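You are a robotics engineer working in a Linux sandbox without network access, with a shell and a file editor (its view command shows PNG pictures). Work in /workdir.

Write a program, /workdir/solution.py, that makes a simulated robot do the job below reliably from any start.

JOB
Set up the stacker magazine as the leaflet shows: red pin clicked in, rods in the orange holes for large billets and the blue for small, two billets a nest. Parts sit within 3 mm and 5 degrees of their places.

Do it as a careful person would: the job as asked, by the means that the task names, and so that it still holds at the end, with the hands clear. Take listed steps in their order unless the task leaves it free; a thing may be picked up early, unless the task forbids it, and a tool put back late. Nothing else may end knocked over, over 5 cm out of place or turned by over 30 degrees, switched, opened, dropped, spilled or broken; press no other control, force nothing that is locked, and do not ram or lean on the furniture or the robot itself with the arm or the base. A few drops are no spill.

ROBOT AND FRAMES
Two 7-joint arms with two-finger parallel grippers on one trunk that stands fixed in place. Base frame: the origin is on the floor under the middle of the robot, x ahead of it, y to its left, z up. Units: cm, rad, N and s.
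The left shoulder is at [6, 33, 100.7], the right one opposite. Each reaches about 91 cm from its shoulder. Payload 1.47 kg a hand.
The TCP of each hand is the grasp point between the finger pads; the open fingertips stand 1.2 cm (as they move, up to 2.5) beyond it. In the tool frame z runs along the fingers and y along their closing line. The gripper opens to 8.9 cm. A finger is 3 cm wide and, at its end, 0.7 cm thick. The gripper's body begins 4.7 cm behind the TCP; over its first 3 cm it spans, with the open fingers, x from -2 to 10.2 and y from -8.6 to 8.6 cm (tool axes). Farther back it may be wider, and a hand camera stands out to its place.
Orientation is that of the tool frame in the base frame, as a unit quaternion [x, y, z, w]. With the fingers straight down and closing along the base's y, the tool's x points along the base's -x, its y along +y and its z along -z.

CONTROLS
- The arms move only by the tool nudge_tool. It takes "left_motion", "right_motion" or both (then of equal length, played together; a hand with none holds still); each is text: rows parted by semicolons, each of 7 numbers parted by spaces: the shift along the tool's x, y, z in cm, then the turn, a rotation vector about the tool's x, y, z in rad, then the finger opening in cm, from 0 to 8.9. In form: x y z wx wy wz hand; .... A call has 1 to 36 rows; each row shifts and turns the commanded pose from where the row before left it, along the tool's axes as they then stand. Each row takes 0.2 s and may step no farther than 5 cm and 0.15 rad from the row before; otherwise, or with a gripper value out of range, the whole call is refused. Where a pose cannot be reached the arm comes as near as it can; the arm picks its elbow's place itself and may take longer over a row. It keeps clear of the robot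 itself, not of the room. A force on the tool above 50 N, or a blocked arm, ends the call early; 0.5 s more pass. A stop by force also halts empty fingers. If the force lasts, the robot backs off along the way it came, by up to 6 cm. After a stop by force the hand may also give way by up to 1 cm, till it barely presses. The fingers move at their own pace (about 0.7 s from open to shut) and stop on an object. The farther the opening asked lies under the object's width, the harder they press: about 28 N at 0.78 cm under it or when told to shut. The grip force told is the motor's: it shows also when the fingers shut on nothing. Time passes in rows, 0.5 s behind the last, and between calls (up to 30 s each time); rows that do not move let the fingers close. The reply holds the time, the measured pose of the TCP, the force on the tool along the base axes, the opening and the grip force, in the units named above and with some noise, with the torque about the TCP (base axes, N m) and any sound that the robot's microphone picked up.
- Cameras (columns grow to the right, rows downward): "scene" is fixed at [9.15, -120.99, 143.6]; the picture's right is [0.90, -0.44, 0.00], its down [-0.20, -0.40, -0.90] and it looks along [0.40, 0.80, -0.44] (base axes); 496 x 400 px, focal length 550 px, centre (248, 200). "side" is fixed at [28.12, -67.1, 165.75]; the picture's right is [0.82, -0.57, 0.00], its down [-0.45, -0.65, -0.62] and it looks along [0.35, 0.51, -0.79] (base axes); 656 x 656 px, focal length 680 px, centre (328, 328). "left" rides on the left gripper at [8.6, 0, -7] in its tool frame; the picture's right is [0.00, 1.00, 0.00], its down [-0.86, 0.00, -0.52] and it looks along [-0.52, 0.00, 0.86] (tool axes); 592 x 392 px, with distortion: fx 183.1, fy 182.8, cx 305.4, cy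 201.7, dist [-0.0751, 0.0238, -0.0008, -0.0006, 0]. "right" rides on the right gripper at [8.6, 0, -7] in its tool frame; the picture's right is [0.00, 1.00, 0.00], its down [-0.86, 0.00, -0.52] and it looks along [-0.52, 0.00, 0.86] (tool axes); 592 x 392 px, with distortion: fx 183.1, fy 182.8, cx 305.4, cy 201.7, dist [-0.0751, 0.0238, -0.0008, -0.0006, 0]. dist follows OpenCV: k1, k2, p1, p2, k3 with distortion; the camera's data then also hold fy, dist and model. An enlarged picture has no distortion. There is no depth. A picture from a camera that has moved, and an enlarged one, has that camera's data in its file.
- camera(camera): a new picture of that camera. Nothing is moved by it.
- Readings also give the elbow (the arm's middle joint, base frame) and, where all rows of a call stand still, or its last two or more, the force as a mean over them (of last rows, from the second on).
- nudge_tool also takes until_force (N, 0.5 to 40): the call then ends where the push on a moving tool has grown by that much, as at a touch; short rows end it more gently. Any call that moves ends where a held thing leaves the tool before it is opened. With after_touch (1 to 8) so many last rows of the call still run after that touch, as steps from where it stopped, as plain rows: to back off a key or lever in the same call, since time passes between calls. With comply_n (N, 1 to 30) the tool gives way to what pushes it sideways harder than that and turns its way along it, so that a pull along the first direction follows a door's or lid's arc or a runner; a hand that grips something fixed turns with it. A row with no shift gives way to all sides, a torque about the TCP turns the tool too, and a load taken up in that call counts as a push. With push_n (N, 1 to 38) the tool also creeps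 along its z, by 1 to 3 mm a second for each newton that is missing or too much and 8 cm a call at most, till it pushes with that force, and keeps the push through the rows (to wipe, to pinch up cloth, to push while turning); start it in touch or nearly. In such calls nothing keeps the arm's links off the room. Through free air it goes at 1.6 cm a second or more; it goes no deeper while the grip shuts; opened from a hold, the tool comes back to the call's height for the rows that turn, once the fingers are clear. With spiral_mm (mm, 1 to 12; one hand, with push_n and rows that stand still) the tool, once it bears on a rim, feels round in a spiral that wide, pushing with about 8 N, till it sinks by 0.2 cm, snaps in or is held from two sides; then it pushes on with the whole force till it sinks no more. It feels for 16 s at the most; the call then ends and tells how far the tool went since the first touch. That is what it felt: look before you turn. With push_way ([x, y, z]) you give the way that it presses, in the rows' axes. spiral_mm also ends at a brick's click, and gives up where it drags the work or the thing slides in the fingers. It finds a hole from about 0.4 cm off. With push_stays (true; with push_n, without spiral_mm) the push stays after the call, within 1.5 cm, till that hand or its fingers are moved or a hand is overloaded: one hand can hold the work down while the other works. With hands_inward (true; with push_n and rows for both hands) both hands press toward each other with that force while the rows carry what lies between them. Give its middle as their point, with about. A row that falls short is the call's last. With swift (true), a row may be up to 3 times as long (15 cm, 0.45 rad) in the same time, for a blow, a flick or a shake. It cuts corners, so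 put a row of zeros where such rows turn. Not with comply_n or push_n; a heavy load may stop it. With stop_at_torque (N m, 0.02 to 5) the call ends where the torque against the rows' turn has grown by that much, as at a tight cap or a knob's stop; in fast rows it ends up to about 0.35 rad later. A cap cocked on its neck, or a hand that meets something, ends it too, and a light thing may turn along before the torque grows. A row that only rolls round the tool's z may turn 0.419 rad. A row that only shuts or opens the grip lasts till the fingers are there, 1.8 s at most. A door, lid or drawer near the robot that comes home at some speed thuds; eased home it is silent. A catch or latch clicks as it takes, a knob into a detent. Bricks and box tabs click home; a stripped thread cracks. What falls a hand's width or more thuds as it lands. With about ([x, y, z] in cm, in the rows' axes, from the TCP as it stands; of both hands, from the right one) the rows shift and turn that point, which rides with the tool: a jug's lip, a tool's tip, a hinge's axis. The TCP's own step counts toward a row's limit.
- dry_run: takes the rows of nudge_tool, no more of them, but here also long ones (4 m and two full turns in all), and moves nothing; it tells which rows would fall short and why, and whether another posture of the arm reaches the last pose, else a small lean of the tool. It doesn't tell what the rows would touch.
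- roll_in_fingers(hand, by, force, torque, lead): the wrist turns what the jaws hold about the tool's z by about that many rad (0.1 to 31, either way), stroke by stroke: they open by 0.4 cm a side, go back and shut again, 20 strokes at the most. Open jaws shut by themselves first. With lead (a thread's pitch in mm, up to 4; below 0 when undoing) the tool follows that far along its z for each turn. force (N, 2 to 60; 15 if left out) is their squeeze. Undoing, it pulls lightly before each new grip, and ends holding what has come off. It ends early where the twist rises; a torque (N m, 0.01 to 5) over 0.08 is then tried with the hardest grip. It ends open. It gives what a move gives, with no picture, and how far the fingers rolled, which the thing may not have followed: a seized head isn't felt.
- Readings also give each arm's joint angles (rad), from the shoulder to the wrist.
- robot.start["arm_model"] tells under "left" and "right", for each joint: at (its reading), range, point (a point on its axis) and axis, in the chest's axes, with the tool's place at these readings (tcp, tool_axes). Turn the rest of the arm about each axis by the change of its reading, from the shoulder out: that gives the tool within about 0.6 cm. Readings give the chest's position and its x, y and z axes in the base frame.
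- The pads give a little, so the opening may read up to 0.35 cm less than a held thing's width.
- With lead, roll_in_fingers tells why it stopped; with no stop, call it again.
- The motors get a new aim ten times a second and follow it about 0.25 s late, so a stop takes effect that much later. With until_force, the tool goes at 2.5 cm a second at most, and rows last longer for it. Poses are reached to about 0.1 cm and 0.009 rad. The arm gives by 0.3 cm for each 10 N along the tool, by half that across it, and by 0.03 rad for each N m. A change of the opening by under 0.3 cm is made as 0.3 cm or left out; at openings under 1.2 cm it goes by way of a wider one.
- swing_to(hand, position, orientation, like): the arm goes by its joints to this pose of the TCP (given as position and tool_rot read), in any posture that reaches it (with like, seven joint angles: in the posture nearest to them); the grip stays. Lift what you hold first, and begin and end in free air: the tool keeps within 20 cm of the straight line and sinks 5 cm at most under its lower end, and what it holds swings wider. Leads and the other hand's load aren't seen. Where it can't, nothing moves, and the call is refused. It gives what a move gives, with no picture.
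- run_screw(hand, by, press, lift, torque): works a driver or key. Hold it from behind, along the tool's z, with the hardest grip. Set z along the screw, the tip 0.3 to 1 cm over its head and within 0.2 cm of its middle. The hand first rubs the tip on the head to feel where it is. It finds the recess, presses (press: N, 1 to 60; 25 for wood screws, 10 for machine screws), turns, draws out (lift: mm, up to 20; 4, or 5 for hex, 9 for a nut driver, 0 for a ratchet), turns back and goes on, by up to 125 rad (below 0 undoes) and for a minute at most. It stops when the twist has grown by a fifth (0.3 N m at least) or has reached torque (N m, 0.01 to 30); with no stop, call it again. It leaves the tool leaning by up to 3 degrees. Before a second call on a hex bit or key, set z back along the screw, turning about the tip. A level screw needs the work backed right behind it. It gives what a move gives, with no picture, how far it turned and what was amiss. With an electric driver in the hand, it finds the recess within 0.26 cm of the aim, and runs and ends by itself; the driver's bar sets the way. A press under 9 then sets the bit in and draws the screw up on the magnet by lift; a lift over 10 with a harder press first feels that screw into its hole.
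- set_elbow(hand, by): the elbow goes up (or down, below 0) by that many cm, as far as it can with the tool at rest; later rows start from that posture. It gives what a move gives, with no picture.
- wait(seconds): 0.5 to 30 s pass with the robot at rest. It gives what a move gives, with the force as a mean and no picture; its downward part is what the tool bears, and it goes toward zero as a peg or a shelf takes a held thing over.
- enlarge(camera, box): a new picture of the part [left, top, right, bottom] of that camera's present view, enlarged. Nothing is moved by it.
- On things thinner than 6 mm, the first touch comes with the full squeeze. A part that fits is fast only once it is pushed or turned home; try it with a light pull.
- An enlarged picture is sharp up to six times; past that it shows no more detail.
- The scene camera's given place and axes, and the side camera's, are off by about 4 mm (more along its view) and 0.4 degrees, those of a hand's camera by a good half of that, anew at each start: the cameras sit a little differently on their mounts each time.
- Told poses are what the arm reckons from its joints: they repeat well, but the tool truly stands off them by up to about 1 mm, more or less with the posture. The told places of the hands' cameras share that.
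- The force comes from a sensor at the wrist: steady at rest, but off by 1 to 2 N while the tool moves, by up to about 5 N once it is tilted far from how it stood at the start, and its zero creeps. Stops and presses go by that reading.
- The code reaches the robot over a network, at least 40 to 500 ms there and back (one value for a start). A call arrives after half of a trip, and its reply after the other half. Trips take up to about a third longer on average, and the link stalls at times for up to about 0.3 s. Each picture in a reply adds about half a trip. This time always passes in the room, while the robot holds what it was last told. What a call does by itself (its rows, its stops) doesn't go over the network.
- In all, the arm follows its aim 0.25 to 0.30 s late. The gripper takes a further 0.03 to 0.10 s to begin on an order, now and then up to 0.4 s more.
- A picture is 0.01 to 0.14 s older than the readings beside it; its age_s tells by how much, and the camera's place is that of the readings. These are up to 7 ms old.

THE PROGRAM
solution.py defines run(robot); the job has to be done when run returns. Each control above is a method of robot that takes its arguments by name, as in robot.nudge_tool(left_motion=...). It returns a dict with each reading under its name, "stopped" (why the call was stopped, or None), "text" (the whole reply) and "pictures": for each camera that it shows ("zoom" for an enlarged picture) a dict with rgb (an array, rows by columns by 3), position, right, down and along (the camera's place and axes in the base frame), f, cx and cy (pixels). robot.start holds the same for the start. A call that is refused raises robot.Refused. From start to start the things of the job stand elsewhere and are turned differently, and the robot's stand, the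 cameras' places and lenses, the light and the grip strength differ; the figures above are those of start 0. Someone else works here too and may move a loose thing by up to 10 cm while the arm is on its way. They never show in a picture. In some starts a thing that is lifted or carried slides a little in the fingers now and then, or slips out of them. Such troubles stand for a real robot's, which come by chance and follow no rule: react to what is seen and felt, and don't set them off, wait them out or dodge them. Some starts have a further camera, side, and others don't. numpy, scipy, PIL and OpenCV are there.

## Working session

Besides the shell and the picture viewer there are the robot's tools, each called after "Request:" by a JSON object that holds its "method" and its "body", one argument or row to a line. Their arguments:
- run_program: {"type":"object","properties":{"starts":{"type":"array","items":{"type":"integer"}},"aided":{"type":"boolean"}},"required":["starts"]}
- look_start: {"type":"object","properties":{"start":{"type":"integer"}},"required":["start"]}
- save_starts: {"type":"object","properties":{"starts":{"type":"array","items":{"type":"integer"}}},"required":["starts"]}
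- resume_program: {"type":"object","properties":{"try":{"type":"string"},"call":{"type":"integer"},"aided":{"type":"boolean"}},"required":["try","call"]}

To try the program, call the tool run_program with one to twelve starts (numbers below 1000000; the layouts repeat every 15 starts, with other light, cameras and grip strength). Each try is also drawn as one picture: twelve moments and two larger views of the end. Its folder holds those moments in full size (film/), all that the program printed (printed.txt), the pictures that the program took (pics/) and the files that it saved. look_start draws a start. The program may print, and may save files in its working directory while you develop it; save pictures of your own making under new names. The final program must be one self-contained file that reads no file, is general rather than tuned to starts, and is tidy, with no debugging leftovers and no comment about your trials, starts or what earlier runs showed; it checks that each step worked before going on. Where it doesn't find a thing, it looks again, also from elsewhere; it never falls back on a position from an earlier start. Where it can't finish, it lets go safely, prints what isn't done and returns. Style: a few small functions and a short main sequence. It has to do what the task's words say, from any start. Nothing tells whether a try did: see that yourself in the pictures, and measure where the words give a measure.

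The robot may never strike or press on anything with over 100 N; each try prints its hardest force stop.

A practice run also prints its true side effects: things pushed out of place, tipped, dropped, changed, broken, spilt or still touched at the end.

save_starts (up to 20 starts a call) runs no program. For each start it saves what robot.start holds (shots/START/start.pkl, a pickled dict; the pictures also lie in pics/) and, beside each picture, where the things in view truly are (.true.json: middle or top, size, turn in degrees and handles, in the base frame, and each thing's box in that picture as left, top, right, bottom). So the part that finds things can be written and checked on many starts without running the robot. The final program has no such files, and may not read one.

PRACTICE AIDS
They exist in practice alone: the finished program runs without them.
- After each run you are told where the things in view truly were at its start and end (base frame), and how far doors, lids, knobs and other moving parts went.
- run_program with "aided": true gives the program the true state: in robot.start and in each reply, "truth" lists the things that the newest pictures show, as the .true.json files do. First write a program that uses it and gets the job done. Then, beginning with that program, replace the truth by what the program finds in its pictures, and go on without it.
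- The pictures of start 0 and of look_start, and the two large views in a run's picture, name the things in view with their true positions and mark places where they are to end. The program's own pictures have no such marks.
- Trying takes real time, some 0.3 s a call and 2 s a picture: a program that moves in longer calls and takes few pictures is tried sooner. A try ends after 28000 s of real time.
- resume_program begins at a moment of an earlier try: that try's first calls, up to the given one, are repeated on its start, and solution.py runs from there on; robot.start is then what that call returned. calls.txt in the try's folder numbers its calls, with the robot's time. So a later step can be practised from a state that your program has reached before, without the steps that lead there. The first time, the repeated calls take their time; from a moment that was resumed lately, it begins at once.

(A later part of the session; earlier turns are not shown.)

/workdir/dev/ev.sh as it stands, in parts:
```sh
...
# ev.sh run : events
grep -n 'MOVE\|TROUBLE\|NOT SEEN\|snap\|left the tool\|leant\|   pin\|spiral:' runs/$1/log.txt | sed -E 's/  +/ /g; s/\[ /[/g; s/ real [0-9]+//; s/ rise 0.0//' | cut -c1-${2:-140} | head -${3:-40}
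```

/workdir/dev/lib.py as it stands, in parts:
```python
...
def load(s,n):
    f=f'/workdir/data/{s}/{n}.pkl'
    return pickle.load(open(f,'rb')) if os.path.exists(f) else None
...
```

Request:
{"method": "run_program", "body": {
  "starts": [100,101,102,103,104,105,106,107,108,109]
}}

```text
start 100: the program ran to its end; ended at 684 s after 464 calls; force stops 0; side effects: none; picture: runs/027_start100/film.png
truly, at the start (base frame, cm): guide rod middle [63.1, 28.6, 78.9], turned -90.0 degrees; guide rod middle [63.1, 24.0, 78.9], turned -90.0 degrees; guide rod middle [63.1, 19.4, 78.9], turned -90.0 degrees; guide rod middle [67.7, 28.6, 78.9], turned -90.0 degrees; guide rod middle [67.7, 24.0, 78.9], turned -90.0 degrees; guide rod middle [67.7, 19.4, 78.9], turned -90.0 degrees; guide rod middle [72.3, 28.6, 78.9], turned -90.0 degrees; guide rod middle [72.3, 24.0, 78.9], turned -90.0 degrees; guide rod middle [72.3, 19.4, 78.9], turned -90.0 degrees; guide rod middle [76.9, 28.6, 78.9], turned -90.0 degrees; guide rod middle [76.9, 24.0, 78.9], turned -90.0 degrees; guide rod middle [76.9, 19.4, 78.9], turned -90.0 degrees; large billet middle [56.6, -20.0, 76.0], turned -178.0 degrees; small billet middle [76.1, -52.7, 76.0], turned 62.0 degrees; large billet middle [83.9, -41.2, 76.0], turned 2.0 degrees; large billet middle [61.9, -56.4, 76.0], turned 105.0 degrees
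truly, at the end (base frame, cm): guide rod middle [73.8, -10.3, 79.7], turned -90.0 degrees; guide rod middle [75.3, -20.0, 79.7], turned -112.0 degrees; guide rod middle [72.0, -23.4, 79.7], turned -114.0 degrees; guide rod middle [70.2, -6.7, 79.7], turned -83.0 degrees; guide rod middle [72.0, -16.7, 79.7], turned -90.0 degrees; guide rod middle [68.7, -20.0, 79.7], turned -113.0 degrees; guide rod middle [72.0, -0.3, 79.7], turned -112.0 degrees; guide rod middle [73.8, -6.7, 79.7], turned -113.0 degrees; guide rod middle [70.2, -10.3, 79.7], turned -83.0 degrees; guide rod middle [75.3, 3.0, 79.7], turned -102.0 degrees; guide rod middle [72.0, 6.3, 79.7], turned -104.0 degrees; guide rod middle [68.7, 3.0, 79.7], turned -104.0 degrees; large billet middle [71.9, 3.1, 83.2], turned -147.0 degrees; small billet middle [72.0, -8.5, 79.2], turned 81.0 degrees; large billet middle [72.0, -20.1, 83.2], turned 56.0 degrees; large billet middle [71.8, -19.9, 79.2], turned 169.0 degrees

start 101: the program ran to its end; ended at 690 s after 458 calls; force stops 0; side effects: none; picture: runs/027_start101/film.png
truly, at the start (base frame, cm): guide rod middle [63.1, 28.6, 78.9], turned -90.0 degrees; guide rod middle [63.1, 24.0, 78.9], turned -90.0 degrees; guide rod middle [63.1, 19.4, 78.9], turned -90.0 degrees; guide rod middle [67.7, 28.6, 78.9], turned -90.0 degrees; guide rod middle [67.7, 24.0, 78.9], turned -90.0 degrees; guide rod middle [67.7, 19.4, 78.9], turned -90.0 degrees; guide rod middle [72.3, 28.6, 78.9], turned -90.0 degrees; guide rod middle [72.3, 24.0, 78.9], turned -90.0 degrees; guide rod middle [72.3, 19.4, 78.9], turned -90.0 degrees; guide rod middle [76.9, 28.6, 78.9], turned -90.0 degrees; guide rod middle [76.9, 24.0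, 78.9], turned -90.0 degrees; guide rod middle [76.9, 19.4, 78.9], turned -90.0 degrees; large billet middle [72.1, -35.2, 76.0], turned 87.0 degrees; small billet middle [58.6, -44.5, 76.0], turned 9.0 degrees; large billet middle [61.2, -52.8, 76.0], turned 70.0 degrees; large billet middle [84.6, -54.4, 76.0], turned -79.0 degrees
truly, at the end (base frame, cm): guide rod middle [75.3, -20.1, 79.7], turned -120.0 degrees; guide rod middle [72.0, -16.7, 79.7], turned -120.0 degrees; guide rod middle [72.0, -23.3, 79.7], turned -120.0 degrees; guide rod middle [73.8, -10.3, 79.7], turned -90.0 degrees; guide rod middle [70.2, -10.3, 79.7], turned -90.0 degrees; guide rod middle [68.6, -20.0, 79.7], turned -112.0 degrees; guide rod middle [72.0, -0.3, 79.7], turned -112.0 degrees; guide rod middle [73.8, -6.8, 79.7], turned -112.0 degrees; guide rod middle [70.2, -6.7, 79.7], turned -83.0 degrees; guide rod middle [75.3, 3.0, 79.7], turned -105.0 degrees; guide rod middle [72.0, 6.3, 79.7], turned -99.0 degrees; guide rod middle [68.7, 3.0, 79.7], turned -101.0 degrees; large billet middle [72.2, 2.9, 79.2], turned 129.0 degrees; small billet middle [72.1, -8.6, 83.2], turned 24.0 degrees; large billet middle [71.8, -20.0, 79.2], turned 139.0 degrees; large billet middle [71.9, -20.1, 83.2], turned -18.0 degrees

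start 102: the program ran to its end; ended at 633 s after 443 calls; force stops 0; side effects: none; picture: runs/027_start102/film.png
truly, at the start (base frame, cm): guide rod middle [63.1, 38.6, 78.9], turned -90.0 degrees; guide rod middle [63.1, 34.0, 78.9], turned -90.0 degrees; guide rod middle [63.1, 29.4, 78.9], turned -90.0 degrees; guide rod middle [67.7, 38.6, 78.9], turned -90.0 degrees; guide rod middle [67.7, 34.0, 78.9], turned -90.0 degrees; guide rod middle [67.7, 29.4, 78.9], turned -90.0 degrees; guide rod middle [72.3, 38.6, 78.9], turned -90.0 degrees; guide rod middle [72.3, 34.0, 78.9], turned -90.0 degrees; guide rod middle [72.3, 29.4, 78.9], turned -90.0 degrees; guide rod middle [76.9, 38.6, 78.9], turned -90.0 degrees; guide rod middle [76.9, 34.0, 78.9], turned -90.0 degrees; guide rod middle [76.9, 29.4, 78.9], turned -90.0 degrees; large billet middle [74.4, -36.6, 76.0], turned -109.0 degrees; small billet middle [88.6, -27.0, 76.0], turned -49.0 degrees; large billet middle [86.2, -3.5, 76.0], turned 138.0 degrees; large billet middle [49.5, -30.3, 76.0], turned 94.0 degrees
truly, at the end (base frame, cm): guide rod middle [75.3, -10.0, 79.7], turned -112.0 degrees; guide rod middle [72.0, -6.7, 79.7], turned -113.0 degrees; guide rod middle [68.7, -10.0, 79.7], turned -125.0 degrees; guide rod middle [73.8, 3.2, 79.7], turned -104.0 degrees; guide rod middle [70.2, 3.2, 79.7], turned -79.0 degrees; guide rod middle [72.0, -13.3, 79.7], turned -126.0 degrees; guide rod middle [72.0, 16.3, 79.7], turned -97.0 degrees; guide rod middle [73.8, -0.3, 79.7], turned -82.0 degrees; guide rod middle [70.2, -0.3, 79.7], turned -91.0 degrees; guide rod middle [75.3, 13.0, 79.7], turned -97.0 degrees; guide rod middle [72.0, 9.7, 79.7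], turned -105.0 degrees; guide rod middle [68.7, 13.0, 79.7], turned -105.0 degrees; large billet middle [72.0, 13.0, 83.2], turned -63.0 degrees; small billet middle [72.0, 1.6, 83.2], turned -57.0 degrees; large billet middle [71.9, -10.0, 83.2], turned 168.0 degrees; large billet middle [71.9, -10.2, 79.2], turned 100.0 degrees

start 103: the program ran to its end; ended at 876 s after 537 calls; force stops 0; side effects: none; picture: runs/027_start103/film.png
truly, at the start (base frame, cm): guide rod middle [63.1, 23.6, 78.9], turned -90.0 degrees; guide rod middle [63.1, 19.0, 78.9], turned -90.0 degrees; guide rod middle [63.1, 14.4, 78.9], turned -90.0 degrees; guide rod middle [67.7, 23.6, 78.9], turned -90.0 degrees; guide rod middle [67.7, 19.0, 78.9], turned -90.0 degrees; guide rod middle [67.7, 14.4, 78.9], turned -90.0 degrees; guide rod middle [72.3, 23.6, 78.9], turned -90.0 degrees; guide rod middle [72.3, 19.0, 78.9], turned -90.0 degrees; guide rod middle [72.3, 14.4, 78.9], turned -90.0 degrees; guide rod middle [76.9, 23.6, 78.9], turned -90.0 degrees; guide rod middle [76.9, 19.0, 78.9], turned -90.0 degrees; guide rod middle [76.9, 14.4, 78.9], turned -90.0 degrees; large billet middle [84.3, -42.8, 76.0], turned -78.0 degrees; small billet middle [56.2, -21.8, 76.0], turned 51.0 degrees; large billet middle [56.2, -40.1, 76.0], turned 173.0 degrees; large billet middle [71.7, -42.8, 76.0], turned 121.0 degrees
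truly, at the end (base frame, cm): guide rod middle [72.0, -21.7, 79.7], turned -125.0 degrees; guide rod middle [72.0, -28.4, 79.7], turned -120.0 degrees; guide rod middle [75.3, -25.0, 79.7], turned -141.0 degrees; guide rod middle [70.2, -11.8, 79.7], turned -97.0 degrees; guide rod middle [68.6, -25.1, 79.7], turned -124.0 degrees; guide rod middle [73.7, -15.3, 79.7], turned -30.0 degrees; guide rod middle [72.0, 1.3, 79.7], turned -105.0 degrees; guide rod middle [73.8, -11.8, 79.7], turned -112.0 degrees; guide rod middle [70.2, -15.3, 79.7], turned -83.0 degrees; guide rod middle [75.3, -2.1, 79.7], turned -112.0 degrees; guide rod middle [72.0, -5.4, 79.7], turned -113.0 degrees; guide rod middle [68.7, -2.0, 79.7], turned -106.0 degrees; large billet middle [71.9, -2.0, 79.2], turned -25.0 degrees; small billet middle [72.1, -13.6, 83.2], turned 33.0 degrees; large billet middle [72.0, -25.1, 83.2], turned -131.0 degrees; large billet middle [71.9, -24.9, 79.2], turned 172.0 degrees

start 104: the program ran to its end; ended at 774 s after 479 calls; force stops 0; side effects: none; picture: runs/027_start104/film.png
truly, at the start (base frame, cm): guide rod middle [63.1, 33.6, 78.9], turned -90.0 degrees; guide rod middle [63.1, 29.0, 78.9], turned -90.0 degrees; guide rod middle [63.1, 24.4, 78.9], turned -90.0 degrees; guide rod middle [67.7, 33.6, 78.9], turned -90.0 degrees; guide rod middle [67.7, 29.0, 78.9], turned -90.0 degrees; guide rod middle [67.7, 24.4, 78.9], turned -90.0 degrees; guide rod middle [72.3, 33.6, 78.9], turned -90.0 degrees; guide rod middle [72.3, 29.0, 78.9], turned -90.0 degrees; guide rod middle [72.3, 24.4, 78.9], turned -90.0 degrees; guide rod middle [76.9, 33.6, 78.9], turned -90.0 degrees; guide rod middle [76.9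, 29.0, 78.9], turned -90.0 degrees; guide rod middle [76.9, 24.4, 78.9], turned -90.0 degrees; large billet middle [61.4, -28.6, 76.0], turned 88.0 degrees; small billet middle [53.0, -35.5, 76.0], turned 5.0 degrees; large billet middle [67.5, -38.2, 76.0], turned -89.0 degrees; large billet middle [71.3, -47.5, 76.0], turned 111.0 degrees
truly, at the end (base frame, cm): guide rod middle [75.3, -15.0, 79.7], turned -120.0 degrees; guide rod middle [72.0, -18.3, 79.7], turned -121.0 degrees; guide rod middle [68.7, -15.0, 79.7], turned -120.0 degrees; guide rod middle [73.8, -5.3, 79.7], turned -90.0 degrees; guide rod middle [70.2, -5.3, 79.7], turned -82.0 degrees; guide rod middle [72.0, -11.7, 79.7], turned -120.0 degrees; guide rod middle [72.0, 4.6, 79.7], turned -105.0 degrees; guide rod middle [73.8, -1.7, 79.7], turned -112.0 degrees; guide rod middle [70.2, -1.8, 79.7], turned -82.0 degrees; guide rod middle [75.3, 8.0, 79.7], turned -105.0 degrees; guide rod middle [72.0, 11.3, 79.7], turned -99.0 degrees; guide rod middle [68.7, 8.0, 79.7], turned -104.0 degrees; large billet middle [71.9, -15.0, 83.2], turned 124.0 degrees; small billet middle [72.0, -3.6, 83.2], turned 10.0 degrees; large billet middle [72.1, 7.9, 83.2], turned -36.0 degrees; large billet middle [71.8, 7.8, 79.2], turned 170.0 degrees

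start 105: the program ran to its end; ended at 790 s after 533 calls; force stops 0; side effects: none; picture: runs/027_start105/film.png
truly, at the start (base frame, cm): guide rod middle [63.1, 28.6, 78.9], turned -90.0 degrees; guide rod middle [63.1, 24.0, 78.9], turned -90.0 degrees; guide rod middle [63.1, 19.4, 78.9], turned -90.0 degrees; guide rod middle [67.7, 28.6, 78.9], turned -90.0 degrees; guide rod middle [67.7, 24.0, 78.9], turned -90.0 degrees; guide rod middle [67.7, 19.4, 78.9], turned -90.0 degrees; guide rod middle [72.3, 28.6, 78.9], turned -90.0 degrees; guide rod middle [72.3, 24.0, 78.9], turned -90.0 degrees; guide rod middle [72.3, 19.4, 78.9], turned -90.0 degrees; guide rod middle [76.9, 28.6, 78.9], turned -90.0 degrees; guide rod middle [76.9, 24.0, 78.9], turned -90.0 degrees; guide rod middle [76.9, 19.4, 78.9], turned -90.0 degrees; large billet middle [67.5, -35.6, 76.0], turned -75.0 degrees; small billet middle [64.2, -55.1, 76.0], turned -129.0 degrees; large billet middle [84.5, -39.7, 76.0], turned -73.0 degrees; large billet middle [54.8, -40.1, 76.0], turned 82.0 degrees
truly, at the end (base frame, cm): guide rod middle [73.8, -10.3, 79.7], turned -87.0 degrees; guide rod middle [72.0, -16.7, 79.7], turned -120.0 degrees; guide rod middle [75.3, -20.0, 79.7], turned -129.0 degrees; guide rod middle [70.2, -6.7, 79.7], turned -82.0 degrees; guide rod middle [68.7, -20.0, 79.7], turned -121.0 degrees; guide rod middle [72.0, -23.4, 79.7], turned -120.0 degrees; guide rod middle [72.0, -0.4, 79.7], turned -113.0 degrees; guide rod middle [73.8, -6.7, 79.7], turned -106.0 degrees; guide rod middle [70.2, -10.3, 79.7], turned -85.0 degrees; guide rod middle [75.3, 2.9, 79.7], turned -105.0 degrees; guide rod middle [72.0,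 6.3, 79.7], turned -105.0 degrees; guide rod middle [68.7, 3.0, 79.7], turned -103.0 degrees; large billet middle [71.8, 3.0, 83.2], turned -32.0 degrees; small billet middle [71.8, -8.5, 79.2], turned -106.0 degrees; large billet middle [72.0, -20.1, 79.2], turned -19.0 degrees; large billet middle [71.9, 2.8, 79.2], turned 136.0 degrees

start 106: the program ran to its end; ended at 852 s after 556 calls; force stops 0; side effects: none; picture: runs/027_start106/film.png
truly, at the start (base frame, cm): guide rod middle [63.1, 28.6, 78.9], turned -90.0 degrees; guide rod middle [63.1, 24.0, 78.9], turned -90.0 degrees; guide rod middle [63.1, 19.4, 78.9], turned -90.0 degrees; guide rod middle [67.7, 28.6, 78.9], turned -90.0 degrees; guide rod middle [67.7, 24.0, 78.9], turned -90.0 degrees; guide rod middle [67.7, 19.4, 78.9], turned -90.0 degrees; guide rod middle [72.3, 28.6, 78.9], turned -90.0 degrees; guide rod middle [72.3, 24.0, 78.9], turned -90.0 degrees; guide rod middle [72.3, 19.4, 78.9], turned -90.0 degrees; guide rod middle [76.9, 28.6, 78.9], turned -90.0 degrees; guide rod middle [76.9, 24.0, 78.9], turned -90.0 degrees; guide rod middle [76.9, 19.4, 78.9], turned -90.0 degrees; large billet middle [83.4, -45.8, 76.0], turned 48.0 degrees; small billet middle [72.1, -52.2, 76.0], turned 49.0 degrees; large billet middle [55.2, -19.1, 76.0], turned -25.0 degrees; large billet middle [69.0, -42.0, 76.0], turned -150.0 degrees
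truly, at the end (base frame, cm): guide rod middle [73.8, -10.3, 79.7], turned -89.0 degrees; guide rod middle [72.0, -16.7, 79.7], turned -120.0 degrees; guide rod middle [75.3, -20.0, 79.7], turned -135.0 degrees; guide rod middle [73.8, -6.8, 79.7], turned -113.0 degrees; guide rod middle [72.0, -23.4, 79.7], turned -124.0 degrees; guide rod middle [68.7, -20.1, 79.7], turned -113.0 degrees; guide rod middle [72.0, -0.3, 79.7], turned -114.0 degrees; guide rod middle [70.2, -6.8, 79.7], turned -83.0 degrees; guide rod middle [70.2, -10.3, 79.7], turned -89.0 degrees; guide rod middle [75.3, 2.9, 79.7], turned -105.0 degrees; guide rod middle [72.0, 6.3, 79.7], turned -116.0 degrees; guide rod middle [68.7, 3.0, 79.7], turned -101.0 degrees; large billet middle [72.0, 2.8, 83.2], turned 101.0 degrees; small billet middle [72.0, -8.5, 79.2], turned 60.0 degrees; large billet middle [71.9, -19.9, 79.2], turned 9.0 degrees; large billet middle [72.0, 3.0, 79.2], turned -101.0 degrees

start 107: the program ran to its end; ended at 813 s after 440 calls; force stops 0; side effects: none; picture: runs/027_start107/film.png
truly, at the start (base frame, cm): guide rod middle [63.1, 33.6, 78.9], turned -90.0 degrees; guide rod middle [63.1, 29.0, 78.9], turned -90.0 degrees; guide rod middle [63.1, 24.4, 78.9], turned -90.0 degrees; guide rod middle [67.7, 33.6, 78.9], turned -90.0 degrees; guide rod middle [67.7, 29.0, 78.9], turned -90.0 degrees; guide rod middle [67.7, 24.4, 78.9], turned -90.0 degrees; guide rod middle [72.3, 33.6, 78.9], turned -90.0 degrees; guide rod middle [72.3, 29.0, 78.9], turned -90.0 degrees; guide rod middle [72.3, 24.4, 78.9], turned -90.0 degrees; guide rod middle [76.9, 33.6, 78.9], turned -90.0 degrees; guide rod middle [76.9, 29.0,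 78.9], turned -90.0 degrees; guide rod middle [76.9, 24.4, 78.9], turned -90.0 degrees; large billet middle [55.2, -16.5, 76.0], turned 19.0 degrees; small billet middle [81.3, -24.1, 76.0], turned -168.0 degrees; large billet middle [83.8, -10.9, 76.0], turned 143.0 degrees; large billet middle [69.1, -46.4, 76.0], turned -138.0 degrees
truly, at the end (base frame, cm): guide rod middle [75.3, -15.0, 79.7], turned -120.0 degrees; guide rod middle [72.0, -18.3, 79.7], turned -119.0 degrees; guide rod middle [68.7, -15.0, 79.7], turned -120.0 degrees; guide rod middle [73.8, -1.7, 79.7], turned -112.0 degrees; guide rod middle [70.2, -5.3, 79.7], turned -82.0 degrees; guide rod middle [72.0, -11.7, 79.7], turned -120.0 degrees; guide rod middle [72.0, 4.6, 79.7], turned -104.0 degrees; guide rod middle [73.8, -5.3, 79.7], turned -90.0 degrees; guide rod middle [70.2, -1.7, 79.7], turned -81.0 degrees; guide rod middle [75.4, 7.9, 79.7], turned -105.0 degrees; guide rod middle [72.0, 11.3, 79.7], turned -101.0 degrees; guide rod middle [68.7, 8.0, 79.7], turned -103.0 degrees; large billet middle [71.9, -15.0, 79.2], turned 18.0 degrees; small billet middle [72.0, -3.6, 83.2], turned -152.0 degrees; large billet middle [72.0, -15.1, 83.2], turned -179.0 degrees; large billet middle [72.2, 7.8, 79.2], turned -82.0 degrees

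start 108: the program ran to its end; ended at 735 s after 443 calls; force stops 0; side effects: none; picture: runs/027_start108/film.png
truly, at the start (base frame, cm): guide rod middle [63.1, 28.6, 78.9], turned -90.0 degrees; guide rod middle [63.1, 24.0, 78.9], turned -90.0 degrees; guide rod middle [63.1, 19.4, 78.9], turned -90.0 degrees; guide rod middle [67.7, 28.6, 78.9], turned -90.0 degrees; guide rod middle [67.7, 24.0, 78.9], turned -90.0 degrees; guide rod middle [67.7, 19.4, 78.9], turned -90.0 degrees; guide rod middle [72.3, 28.6, 78.9], turned -90.0 degrees; guide rod middle [72.3, 24.0, 78.9], turned -90.0 degrees; guide rod middle [72.3, 19.4, 78.9], turned -90.0 degrees; guide rod middle [76.9, 28.6, 78.9], turned -90.0 degrees; guide rod middle [76.9, 24.0, 78.9], turned -90.0 degrees; guide rod middle [76.9, 19.4, 78.9], turned -90.0 degrees; large billet middle [54.8, -42.2, 76.0], turned -126.0 degrees; small billet middle [83.9, -43.2, 76.0], turned -121.0 degrees; large billet middle [55.9, -25.5, 76.0], turned 178.0 degrees; large billet middle [68.6, -56.2, 76.0], turned 156.0 degrees
truly, at the end (base frame, cm): guide rod middle [75.3, -20.0, 79.7], turned -120.0 degrees; guide rod middle [72.0, -16.7, 79.7], turned -121.0 degrees; guide rod middle [72.0, -23.3, 79.7], turned -113.0 degrees; guide rod middle [73.8, -10.3, 79.7], turned -90.0 degrees; guide rod middle [70.2, -10.3, 79.7], turned -90.0 degrees; guide rod middle [68.7, -20.0, 79.7], turned -110.0 degrees; guide rod middle [72.0, -0.3, 79.7], turned -111.0 degrees; guide rod middle [73.8, -6.7, 79.7], turned -112.0 degrees; guide rod middle [70.2, -6.7, 79.7], turned -75.0 degrees; guide rod middle [75.3, 3.0, 79.7], turned -101.0 degrees; guide rod middle [72.0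, 6.3, 79.7], turned -105.0 degrees; guide rod middle [68.7, 3.0, 79.7], turned -105.0 degrees; large billet middle [71.9, -20.0, 83.2], turned -75.0 degrees; small billet middle [72.0, -8.5, 83.2], turned -113.0 degrees; large billet middle [72.0, -19.9, 79.2], turned -141.0 degrees; large billet middle [71.9, 2.9, 83.2], turned -138.0 degrees

start 109: the program ran to its end; ended at 740 s after 473 calls; force stops 0; side effects: none; picture: runs/027_start109/film.png
truly, at the start (base frame, cm): guide rod middle [63.1, 28.6, 78.9], turned -90.0 degrees; guide rod middle [63.1, 24.0, 78.9], turned -90.0 degrees; guide rod middle [63.1, 19.4, 78.9], turned -90.0 degrees; guide rod middle [67.7, 28.6, 78.9], turned -90.0 degrees; guide rod middle [67.7, 24.0, 78.9], turned -90.0 degrees; guide rod middle [67.7, 19.4, 78.9], turned -90.0 degrees; guide rod middle [72.3, 28.6, 78.9], turned -90.0 degrees; guide rod middle [72.3, 24.0, 78.9], turned -90.0 degrees; guide rod middle [72.3, 19.4, 78.9], turned -90.0 degrees; guide rod middle [76.9, 28.6, 78.9], turned -90.0 degrees; guide rod middle [76.9, 24.0, 78.9], turned -90.0 degrees; guide rod middle [76.9, 19.4, 78.9], turned -90.0 degrees; large billet middle [66.4, -34.3, 76.0], turned 16.0 degrees; small billet middle [78.3, -42.3, 76.0], turned -99.0 degrees; large billet middle [55.7, -25.0, 76.0], turned -178.0 degrees; large billet middle [60.0, -42.1, 76.0], turned 174.0 degrees
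truly, at the end (base frame, cm): guide rod middle [73.8, -10.3, 79.7], turned -89.0 degrees; guide rod middle [75.3, -20.0, 79.7], turned -123.0 degrees; guide rod middle [72.0, -23.3, 79.7], turned -121.0 degrees; guide rod middle [70.2, -6.8, 79.7], turned -79.0 degrees; guide rod middle [72.0, -16.7, 79.7], turned -90.0 degrees; guide rod middle [68.7, -20.0, 79.7], turned -111.0 degrees; guide rod middle [72.0, -0.3, 79.7], turned -113.0 degrees; guide rod middle [73.8, -6.7, 79.7], turned -112.0 degrees; guide rod middle [70.2, -10.3, 79.7], turned -82.0 degrees; guide rod middle [75.3, 3.0, 79.7], turned -105.0 degrees; guide rod middle [72.0, 6.3, 79.7], turned -105.0 degrees; guide rod middle [68.7, 2.9, 79.7], turned -105.0 degrees; large billet middle [72.0, 2.9, 83.2], turned 60.0 degrees; small billet middle [72.0, -8.4, 79.2], turned -93.0 degrees; large billet middle [72.1, -20.0, 79.2], turned -146.0 degrees; large billet middle [72.1, 2.9, 79.2], turned -132.0 degrees
```

```bash
cd /workdir; for s in 100 101 102 103 104 105 106 107 108 109; do echo "== $s"; cat runs/027_start$s/printed.txt | head -3; grep -n 'TROUBLE\|FOUND\|DIG\|REFUSED\|STRAIGHTEN\|NOT DONE\|CENTRE\|thud' runs/027_start$s/log.txt | sed -E 's/ +/ /g' | cut -c1-150; grep -c snap runs/027_start$s/log.txt; done
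```

```text
== 100
447:TROUBLE a small billet has been moved
590:CENTRE large billet [0.03 0.02 0. ] drift [0. 0. 0.] 
598:CENTRE small billet [-0.08 -0.22 0. ] drift [0. 0. 0.] 
607:CENTRE small billet [ 0.04 -0.11 0. ] drift [0. 0. 0.] 
616:CENTRE large billet [ 0.04 -0.14 0. ] drift [0. 0. 0.] 
1
== 101
571:CENTRE large billet [-0.08 -0.01 0. ] drift [0. 0. 0.] 
579:CENTRE small billet [-0.1 -0.18 0. ] drift [0. 0. 0.] 
588:CENTRE small billet [-0.02 0.01 0. ] drift [0. 0. 0.] 
597:CENTRE large billet [-0.16 0.01 0. ] drift [0. 0. 0.] 
606:CENTRE large billet [-0.01 -0. 0. ] drift [0. 0. 0.] 
1
== 102
554:CENTRE large billet [0.22 0.04 0. ] drift [0. 0. 0.] 
563:CENTRE large billet [ 0.03 -0. 0. ] drift [0. 0. 0.] 
571:CENTRE small billet [-0.06 -0.17 0. ] drift [0. 0. 0.] 
580:CENTRE small billet [0. 0.09 0. ] drift [0. 0. 0.] 
590:CENTRE large billet [0.02 0.08 0. ] drift [0. 0. 0.] 
1
== 103
544:TROUBLE a large billet has been moved
664:CENTRE large billet [ 0.03 -0.1 0. ] drift [0. 0. 0.] 
674:CENTRE small billet [0.06 0.31 0. ] drift [0. 0. 0.] 
683:CENTRE small billet [ 0.08 -0.03 0. ] drift [-0.03 0. 0. ] 
692:CENTRE large billet [ 0.02 -0.05 0. ] drift [0. 0. 0.] 
1
== 104
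485:TROUBLE a large billet has been moved
607:CENTRE large billet [ 0.05 -0.02 0. ] drift [0. 0. 0.] 
614:CENTRE small billet [-0.13 -0.34 0. ] drift [-0.09 -0.03 0. ] 
623:CENTRE small billet [-0.07 -0.05 0. ] drift [0. 0. 0.] 
632:CENTRE large billet [-0.09 0.06 0. ] drift [0. 0. 0.] 
1
== 105
213:TROUBLE a rod was lost in lifting
654:CENTRE large billet [-0.11 0.04 0. ] drift [0. 0. 0.] 
662:CENTRE small billet [-0.01 -0.48 0. ] drift [0. 0. 0.] 
671:CENTRE small billet [-0.02 0.01 0. ] drift [0. 0. 0.] 
680:CENTRE large billet [-0.15 0. 0. ] drift [0. 0. 0.] 
689:CENTRE large billet [-0.18 0.04 0. ] drift [0. 0. 0.] 
698:CENTRE large billet [ 0.09 -0.04 0. ] drift [0. 0. 0.] 
1
== 106
145:TROUBLE a rod was lost in lifting
185:FOUND rod 0.96 [80.97 26.29 77.12] b-152 e0
553:REFUSED [ 71.52 -20.57 91.02] [-0.09 0.45 0.25 1.83 0.82 0.43 -1.36] [ 0.04 -0.03 0.33 2.61 0.4 -0.15 -0.31]
626:TROUBLE a large billet was lost in lifting
654:TROUBLE a large billet was lost in lifting
699:CENTRE large billet [ 0.02 -0.06 0. ] drift [0. 0. 0.] 
707:CENTRE small billet [0.05 0.35 0. ] drift [0. 0. 0.] 
716:CENTRE small billet [ 0. -0.01 0. ] drift [0. 0. 0.] 
725:CENTRE large billet [ 0.1 -0.14 0. ] drift [0. 0. 0.] 
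734:CENTRE large billet [ 0.04 -0.08 0. ] drift [0. 0. 0.] 
1
== 107
561:CENTRE large billet [-0.13 0. 0. ] drift [0. 0. 0.] 
568:CENTRE small billet [-0.19 -0.11 0. ] drift [-0.06 0.03 0. ] 
577:CENTRE small billet [-0.06 -0.03 0. ] drift [0. 0. 0.] 
586:CENTRE large billet [-0.03 -0.08 0. ] drift [0. 0. 0.] 
1
== 108
464:REFUSED [ 71.47 -20.47 91.12] [-0.08 0.45 0.24 1.83 0.81 0.43 -1.35] [-0.08 -0.06 0.28 2.64 0.24 -0.14 -0.16]
554:CENTRE large billet [-0.16 0. 0. ] drift [0. 0. 0.] 
563:CENTRE large billet [-0.05 -0.02 0. ] drift [0. 0. 0.] 
572:CENTRE small billet [-0.3 -0.11 0. ] drift [-0.03 0.03 0. ] 
581:CENTRE small billet [-0.03 0. 0. ] drift [-0.03 0.03 0. ] 
590:CENTRE large billet [-0.07 0.13 0. ] drift [0. 0. 0.] 
1
== 109
432:TROUBLE a large billet has been moved
597:CENTRE large billet [-0.07 -0. 0. ] drift [0. 0. 0.] 
605:CENTRE small billet [ 0.04 -0.05 0. ] drift [-0.06 0.09 0. ] 
613:CENTRE large billet [0.15 0.06 0. ] drift [0. 0. 0.] 
622:CENTRE large billet [0. 0.01 0. ] drift [0. 0. 0.] 
1
```

View /workdir/runs/027_start103/film.png

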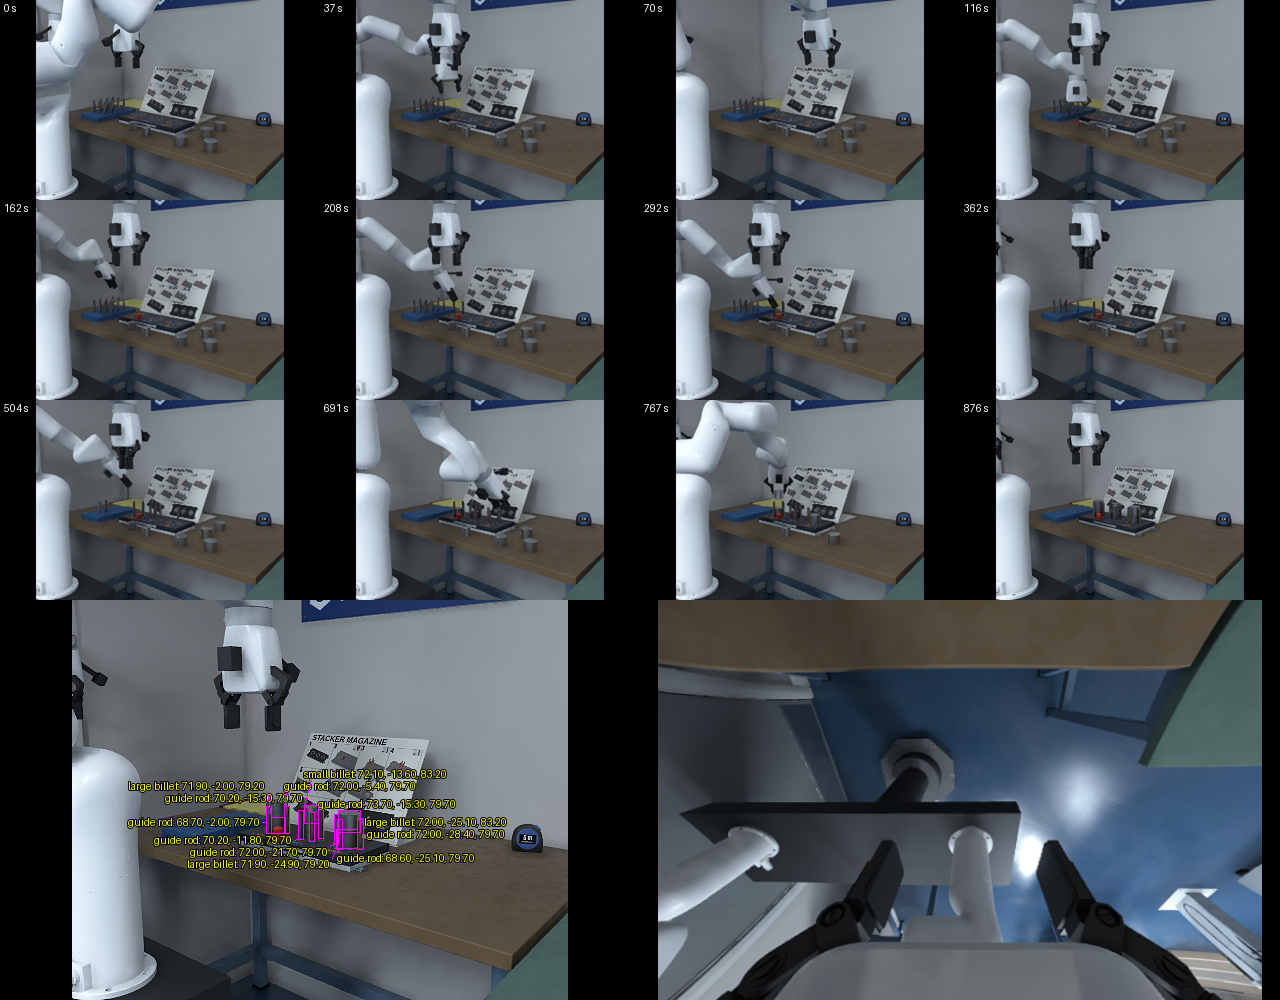

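```bash
cd /workdir && grep -h 'MOVE.*billet' runs/027_start10[0-9]/log.txt | sed -E 's/ +/ /g' | awk '{print}' | cut -c1-140 | head -24; cat > dev/t31.py <<'E'
import pickle,glob,numpy as np,sys
for run in sorted(glob.glob('runs/02[3-5]_start*')):
    fs=sorted(glob.glob(run+'/s[0-9]*.pkl'),key=lambda f:int(f.split('/s')[-1][:-4]))
    if not fs: continue
    b=pickle.load(open(run+'/bench.pkl','rb')); py=round(b['plate'][1]*2)/2
    hist={}
    for f in fs[-40:]:
        for t in pickle.load(open(f,'rb')).get('truth') or []:
            c=np.array(t['centre'])
            if 'billet' in t['name'] and abs(c[0]-72)<1 and (abs(c[2]-79.2)<.1 or abs(c[2]-83.2)<.1):
                n=round((c[1]-py)/11.5); 
                if abs(n)>1: continue
                e=round(float(np.hypot(c[0]-72,c[1]-py-11.5*n)),2)
                h=hist.setdefault((round(c[2]),n),[])
                if not h or h[-1]!=e: h.append(e)
    print(run[5:],sorted(hist.items()))
E
python dev/t31.py
```

```text
MOVE right large billet [ 64.86 -33.26 78.09] y-0 t40 w 5.2 -> [72.03 2.98 81.29] y45 t40 rise 3.8 cost 16.84 real 694
MOVE right small billet [ 76.17 -52.81 78.09] y-15 t30 w 3.6 -> [72.01 -8.52 81.29] y-0 t30 rise 5.0 cost 18.98 real 722
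MOVE right small billet [ 74.56 -60.65 78.09] y-23 t30 w 3.6 -> [72.01 -8.52 81.29] y-0 t30 rise 5.0 cost 18.98 real 756
MOVE right large billet [ 61.88 -56.55 78.09] y-23 t40 w 5.2 -> [ 71.99 -20.02 81.29] y45 t40 rise 3.8 cost 16.95 real 788
MOVE right large billet [ 56.66 -20.12 78.09] y15 t30 w 5.2 -> [72.03 2.98 85.29] y45 t30 rise 0.2 cost 4.89 real 823
MOVE right small billet [ 53.72 -10.67 78.09] y22 t30 w 3.6 -> [72.01 -8.52 85.29] y-0 t30 rise 1.0 cost 6.98 real 854
MOVE right large billet [ 83.98 -41.35 78.09] y-8 t30 w 5.2 -> [ 71.99 -20.02 85.29] y45 t30 rise 0.2 cost 5.02 real 882
MOVE right large billet [ 72.1 -35.07 78.01] y-0 t40 w 5.2 -> [72.08 3.02 81.21] y45 t40 rise 3.8 cost 16.84 real 700
MOVE right small billet [ 60.02 -10.82 78.01] y15 t30 w 3.6 -> [72.01 -8.48 81.21] y-0 t30 rise 5.0 cost 18.99 real 728
MOVE right large billet [ 61.3 -52.71 78.01] y-23 t40 w 5.2 -> [ 71.94 -19.98 81.21] y45 t40 rise 3.8 cost 16.95 real 761
MOVE right large billet [ 61.77 -37.54 78.01] y30 t30 w 5.2 -> [72.08 3.02 85.21] y45 t30 rise 0.2 cost 5.04 real 797
MOVE right small billet [ 58.65 -44.44 78.01] y-15 t30 w 3.6 -> [72.01 -8.48 85.21] y-0 t30 rise 1.0 cost 6.99 real 830
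MOVE right large billet [ 84.6 -54.25 78.01] y-15 t30 w 5.2 -> [ 71.94 -19.98 85.21] y45 t30 rise 0.2 cost 5.58 real 861
MOVE right large billet [ 75.72 -24.93 78.06] y7 t40 w 5.2 -> [72.04 13. 81.26] y45 t40 rise 3.8 cost 16.82 real 631
MOVE right small billet [ 57.89 -36.64 78.06] y-8 t30 w 3.6 -> [72.01 1.5 81.26] y-0 t30 rise 5.0 cost 19.03 real 660
MOVE left large billet [ 49.45 -30.33 78.06] y-53 t40 w 5.2 -> [ 71.98 -10. 81.26] y-45 t40 rise 3.8 cost 16.83 real 695
MOVE right large billet [ 74.55 -36.49 78.06] y-0 t30 w 5.2 -> [72.04 13. 85.26] y45 t30 rise 0.2 cost 5.2 real 728
MOVE right small billet [ 88.59 -26.93 78.06] y7 t50 w 3.6 -> [72.01 1.5 85.26] y-0 t50 rise 0.8 cost 7.34 real 760
MOVE right large billet [86.19 -3.39 78.06] y15 t40 w 5.2 -> [ 71.98 -10. 85.26] y45 t40 rise 0.0 cost 9.07 real 791
MOVE right large billet [ 84.26 -42.83 78.05] y-7 t40 w 5.2 -> [71.97 -2.07 81.25] y45 t40 rise 3.8 cost 16.86 real 873
MOVE right small billet [ 58.82 -10.85 78.05] y23 t30 w 3.6 -> [ 72. -13.57 81.25] y0 t30 rise 5.0 cost 18.96 real 902
MOVE right large billet [ 56.17 -40.14 78.05] y-7 t40 w 5.2 -> [ 72.02 -25.07 81.25] y45 t40 rise 3.8 cost 16.99 real 933
MOVE right large billet [ 71.67 -42.81 78.05] y-7 t40 w 5.2 -> [ 72.02 -25.07 81.25] y45 t40 rise 3.8 cost 16.99 real 968
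MOVE right large billet [ 58.46 -52.04 78.05] y-22 t30 w 5.2 -> [71.97 -2.07 85.25] y45 t30 rise 0.2 cost 4.91 real 998
023_start52 [((79, -1), [0.2]), ((79, 0), [0.2]), ((79, 1), [0.22]), ((83, 1), [0.22])]
023_start53 [((79, -1), [0.22]), ((83, -1), [0.28, 0.14]), ((83, 0), [0.41, 0.1]), ((83, 1), [0.14])]
023_start55 [((79, 0), [0.2]), ((79, 1), [0.22]), ((83, -1), [0.1]), ((83, 1), [0.14])]
023_start56 [((79, -1), [0.28]), ((79, 0), [0.2, 0.1]), ((79, 1), [0.22, 0.14]), ((83, -1), [0.22, 0.1])]
023_start57 [((79, -1), [0.22]), ((83, -1), [0.14]), ((83, 0), [0.1]), ((83, 1), [0.36, 0.1])]
023_start58 [((79, -1), [0.14]), ((79, 1), [0.1]), ((83, 0), [0.22, 0.1]), ((83, 1), [0.0, 0.1])]
024_start60 [((79, 0), [0.2]), ((79, 1), [0.1])]
024_start61 [((79, -1), [0.14]), ((79, 0), [0.1])]
024_start62 [((79, 1), [0.28])]
024_start63 [((79, 0), [0.0])]
024_start64 [((79, -1), [0.1]), ((79, 0), [0.0]), ((83, -1), [0.0])]
024_start66 [((79, -1), [0.28]), ((79, 0), [0.32]), ((79, 1), [0.2])]
025_start67 [((79, 0), [0.1, 0.0]), ((79, 1), [0.14]), ((83, -1), [0.22, 0.1]), ((83, 1), [0.1])]
025_start68 []
025_start69 []
025_start70 [((79, -1), [0.2]), ((79, 1), [0.1]), ((83, 0), [0.32]), ((83, 1), [0.32])]
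025_start71 [((79, 0), [0.1]), ((79, 1), [0.22]), ((83, 1), [0.22])]
025_start72 []
```

```bash
cd /workdir && cat > dev/t32.py <<'E'
import pickle,glob,numpy as np,sys,collections
T=collections.Counter(); ex=None; rows=[]
for run in sorted(glob.glob('runs/02[3-5]_start*')):
    fs=sorted(glob.glob(run+'/s[0-9]*.pkl'),key=lambda f:int(f.split('/s')[-1][:-4]))
    seen=set()
    for f in fs[-60:]:
        for t in pickle.load(open(f,'rb')).get('truth') or []:
            c=np.array(t['centre'])
            if 'rod' in t['name'] and abs(c[2]-79.7)<.11 and abs(c[0]-72)<4:
                k=(tuple(c),t.get('tilt'))
                if k not in seen: seen.add(k); T[t.get('tilt')]+=1; ex=t
print(sorted(T.items(),key=lambda x:x[0] or 0)); print(ex)
E
python dev/t32.py; grep -h -B1 'MOVE\|CENTRE' runs/027_start10[0-9]/log.txt | grep 'circle.* 81\.[0-9]*\]' | sed -E 's/ +/ /g' | cut -c1-120 | head -40
```

```text
[(0, 187), (1, 14), (2, 6), (3, 5), (179, 1), (180, 16)]
{'name': 'guide rod', 'centre': [72.0, -6.7, 79.7], 'size': [1.2, 1.2, 9.0], 'yaw': -120.0, 'tilt': 0, 'foot_top_z': [75.2, 84.2]}
```

```bash
cd /workdir && grep -l 'pop' runs/027_*/log.txt; ls shots | wc -l; python - <<'E'
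import pickle,glob,numpy as np
from scipy.spatial.transform import Rotation as R
np.set_printoptions(precision=2,suppress=True,linewidth=200)
for f in sorted(glob.glob('shots/*/start.pkl'),key=lambda f:int(f.split('/')[1]))[:30]:
    s=pickle.load(open(f,'rb')); p=s['pictures']['left']; A=R.from_quat(s['left_tool_rot']).as_matrix()
    print(f.split('/')[1],p['rgb'].shape,round(p['f'],1),p['cx'],p['cy'],A.T@(np.array(p['position'])-s['left_position']),A.T@p['along'],s['chest position'],list(s['pictures']))
E
```

```text
15
0 (392, 592, 3) 183.1 305.4 201.7 [ 8.54 -0.01 -7.03] [-0.52  0.    0.86] [-0.02, -0.01, 100.7] ['scene', 'right', 'left', 'side']
1 (392, 592, 3) 183.1 305.4 201.7 [ 8.5  -0.06 -7.03] [-0.52  0.    0.86] [-0.01, 0.03, 100.72] ['scene', 'right', 'left', 'side']
2 (392, 592, 3) 183.1 305.4 201.7 [ 8.54 -0.06 -7.03] [-0.52  0.    0.86] [0.01, -0.02, 100.7] ['scene', 'right', 'left', 'side']
3 (392, 592, 3) 183.1 305.4 201.7 [ 8.61 -0.02 -7.04] [-0.52  0.    0.86] [0.02, 0.0, 100.72] ['scene', 'right', 'left', 'side']
4 (392, 592, 3) 183.1 305.4 201.7 [ 8.6  -0.05 -7.05] [-0.52 -0.    0.86] [0.0, 0.0, 100.68] ['scene', 'right', 'left', 'side']
5 (392, 592, 3) 183.1 305.4 201.7 [ 8.56  0.05 -7.06] [-0.52  0.    0.86] [-0.01, -0.01, 100.7] ['scene', 'right', 'left', 'side']
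6 (392, 592, 3) 183.1 305.4 201.7 [ 8.54 -0.06 -7.01] [-0.52  0.    0.86] [0.0, -0.01, 100.7] ['scene', 'right', 'left', 'side']
7 (392, 592, 3) 183.1 305.4 201.7 [ 8.49  0.01 -7.07] [-0.52 -0.    0.86] [0.01, -0.02, 100.69] ['scene', 'right', 'left', 'side']
8 (392, 592, 3) 183.1 305.4 201.7 [ 8.51  0.03 -7.04] [-0.52  0.    0.86] [-0.0, 0.01, 100.7] ['scene', 'right', 'left', 'side']
9 (392, 592, 3) 183.1 305.4 201.7 [ 8.49 -0.04 -7.04] [-0.52 -0.    0.86] [0.0, 0.01, 100.7] ['scene', 'right', 'left', 'side']
10 (392, 592, 3) 183.1 305.4 201.7 [ 8.54 -0.02 -7.03] [-0.52  0.    0.86] [0.02, -0.0, 100.7] ['scene', 'right', 'left', 'side']
11 (392, 592, 3) 183.1 305.4 201.7 [ 8.62  0.01 -7.05] [-0.52  0.    0.86] [0.01, 0.03, 100.72] ['scene', 'right', 'left', 'side']
12 (392, 592, 3) 183.1 305.4 201.7 [ 8.56  0.06 -7.01] [-0.52  0.    0.86] [-0.01, 0.01, 100.7] ['scene', 'right', 'left', 'side']
13 (392, 592, 3) 183.1 305.4 201.7 [ 8.59 -0.11 -7.05] [-0.52 -0.    0.86] [-0.01, -0.01, 100.7] ['scene', 'right', 'left', 'side']
14 (392, 592, 3) 183.1 305.4 201.7 [ 8.61 -0.06 -7.09] [-0.52  0.    0.86] [0.02, 0.0, 100.68] ['scene', 'right', 'left', 'side']
```

```bash
cd /workdir && grep -h TROUBLE runs/02[2-7]_*/log.txt | sort | uniq -c | sort -rn; python - <<'E'
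import re,glob,collections
C=collections.Counter()
for f in sorted(glob.glob('runs/02[2-7]_*/log.txt')):
    kind=None
    for l in open(f):
        if l.startswith('MOVE'): kind=l.split()[2]+(' stage' if 'STAGE' in l else ''); n=0
        m=re.match(r'\s+put: short by \[(.*)\]',l)
        if m and kind:
            z=float(m[1].split()[2]); n+=1
            C[kind,min(n,3),'ok' if z<.3 else 'chamfer' if z<1.2 else 'rim']+=1
for k in sorted(C): print(k,C[k])
E
```

```text
     86 TROUBLE dropped on purpose
     34 TROUBLE no rod is in reach
     29 TROUBLE a rod has been moved
     23 TROUBLE the fingers missed a rod
     20 TROUBLE a rod is not where it was
     20 TROUBLE a large billet did not get to its place
     14 TROUBLE a rod was lost in lifting
     13 TROUBLE a large billet is not where it was
      9 TROUBLE no large billet is in reach
      7 TROUBLE a large billet was lost in lifting
      6 TROUBLE the left hand was stopped on its way
      6 TROUBLE no small billet is in reach
      5 TROUBLE a rod did not get to its place
      4 TROUBLE the right arm found no way: it found no way there; nothing moved
      4 TROUBLE a rod does not sit in its place
      3 TROUBLE a small billet has been moved
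      3 TROUBLE a large billet has been moved
      3 TROUBLE a large billet does not sit in its place
      2 TROUBLE the fingers missed a small billet
      2 TROUBLE the fingers missed a pin
      2 TROUBLE the fingers missed a large billet
      2 TROUBLE a small billet was lost in lifting
      1 TROUBLE the right hand was stopped on its way
      1 TROUBLE no pin is in reach
      1 TROUBLE a rod would not go in
      1 TROUBLE a pin has been moved
('large', 1, 'chamfer') 11
('large', 1, 'ok') 102
('large', 1, 'rim') 9
('large stage', 1, 'ok') 2
('pin', 1, 'chamfer') 17
('pin', 1, 'ok') 4
('pin', 1, 'rim') 13
('pin stage', 1, 'ok') 22
('rod', 1, 'ok') 380
('rod', 1, 'rim') 25
('rod', 2, 'rim') 7
('rod', 3, 'chamfer') 3
('rod', 3, 'ok') 3
('rod', 3, 'rim') 24
('rod stage', 1, 'ok') 21
('rod stage', 1, 'rim') 1
('small', 1, 'ok') 53
```

```bash
cd /workdir && grep -c 'large billet did not get' runs/02[2-7]_*/log.txt | grep -v ':0'; python - <<'E'
import re,glob,collections
for f in sorted(glob.glob('runs/02[2-7]_*/log.txt')):
    kind=None; out=[]
    for i,l in enumerate(open(f)):
        if l.startswith('MOVE'): kind=l.split()[2]+(' stage' if 'STAGE' in l else ''); n=0
        m=re.match(r'\s+put: short by \[(.*)\]',l)
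        if m and kind in('rod','large'):
            z=float(m[1].split()[2]); n+=1
            if z>.3 and n==1: out.append('%s%d:%.1f'%(kind[0],i,z))
    if out: print(f[5:16],*out)
E
```

```text
runs/024_start61/log.txt:9
runs/024_start64/log.txt:11
022_start54 r248:1.6
022_start55 r186:2.0
023_start58 r250:1.6 r431:1.6
024_start60 r599:2.0
024_start61 r437:1.7 r538:1.4 r617:1.7 r1238:1.9 l1534:1.8 l1658:1.9 l2036:1.4 l2106:1.3 l2173:1.3 l2239:1.3 l2305:1.5 l2371:1.8 l2437:1.6
024_start62 r1322:1.9
024_start63 r392:2.0 r595:1.9 r831:1.2 r959:1.5 r1084:1.8
024_start64 r224:1.8 r746:2.0 l1646:0.9 l1714:0.9 l1782:0.9 l1850:1.0 l1918:1.0 l1985:0.9 l2052:1.0 l2119:1.0 l2186:1.0 l2253:1.0 l2321:0.9
025_start67 r316:1.9 r420:1.9
027_start10 r198:1.8 r296:1.7 r397:1.8
027_start10 r317:1.5
027_start10 r359:1.6
027_start10 r234:1.7
```

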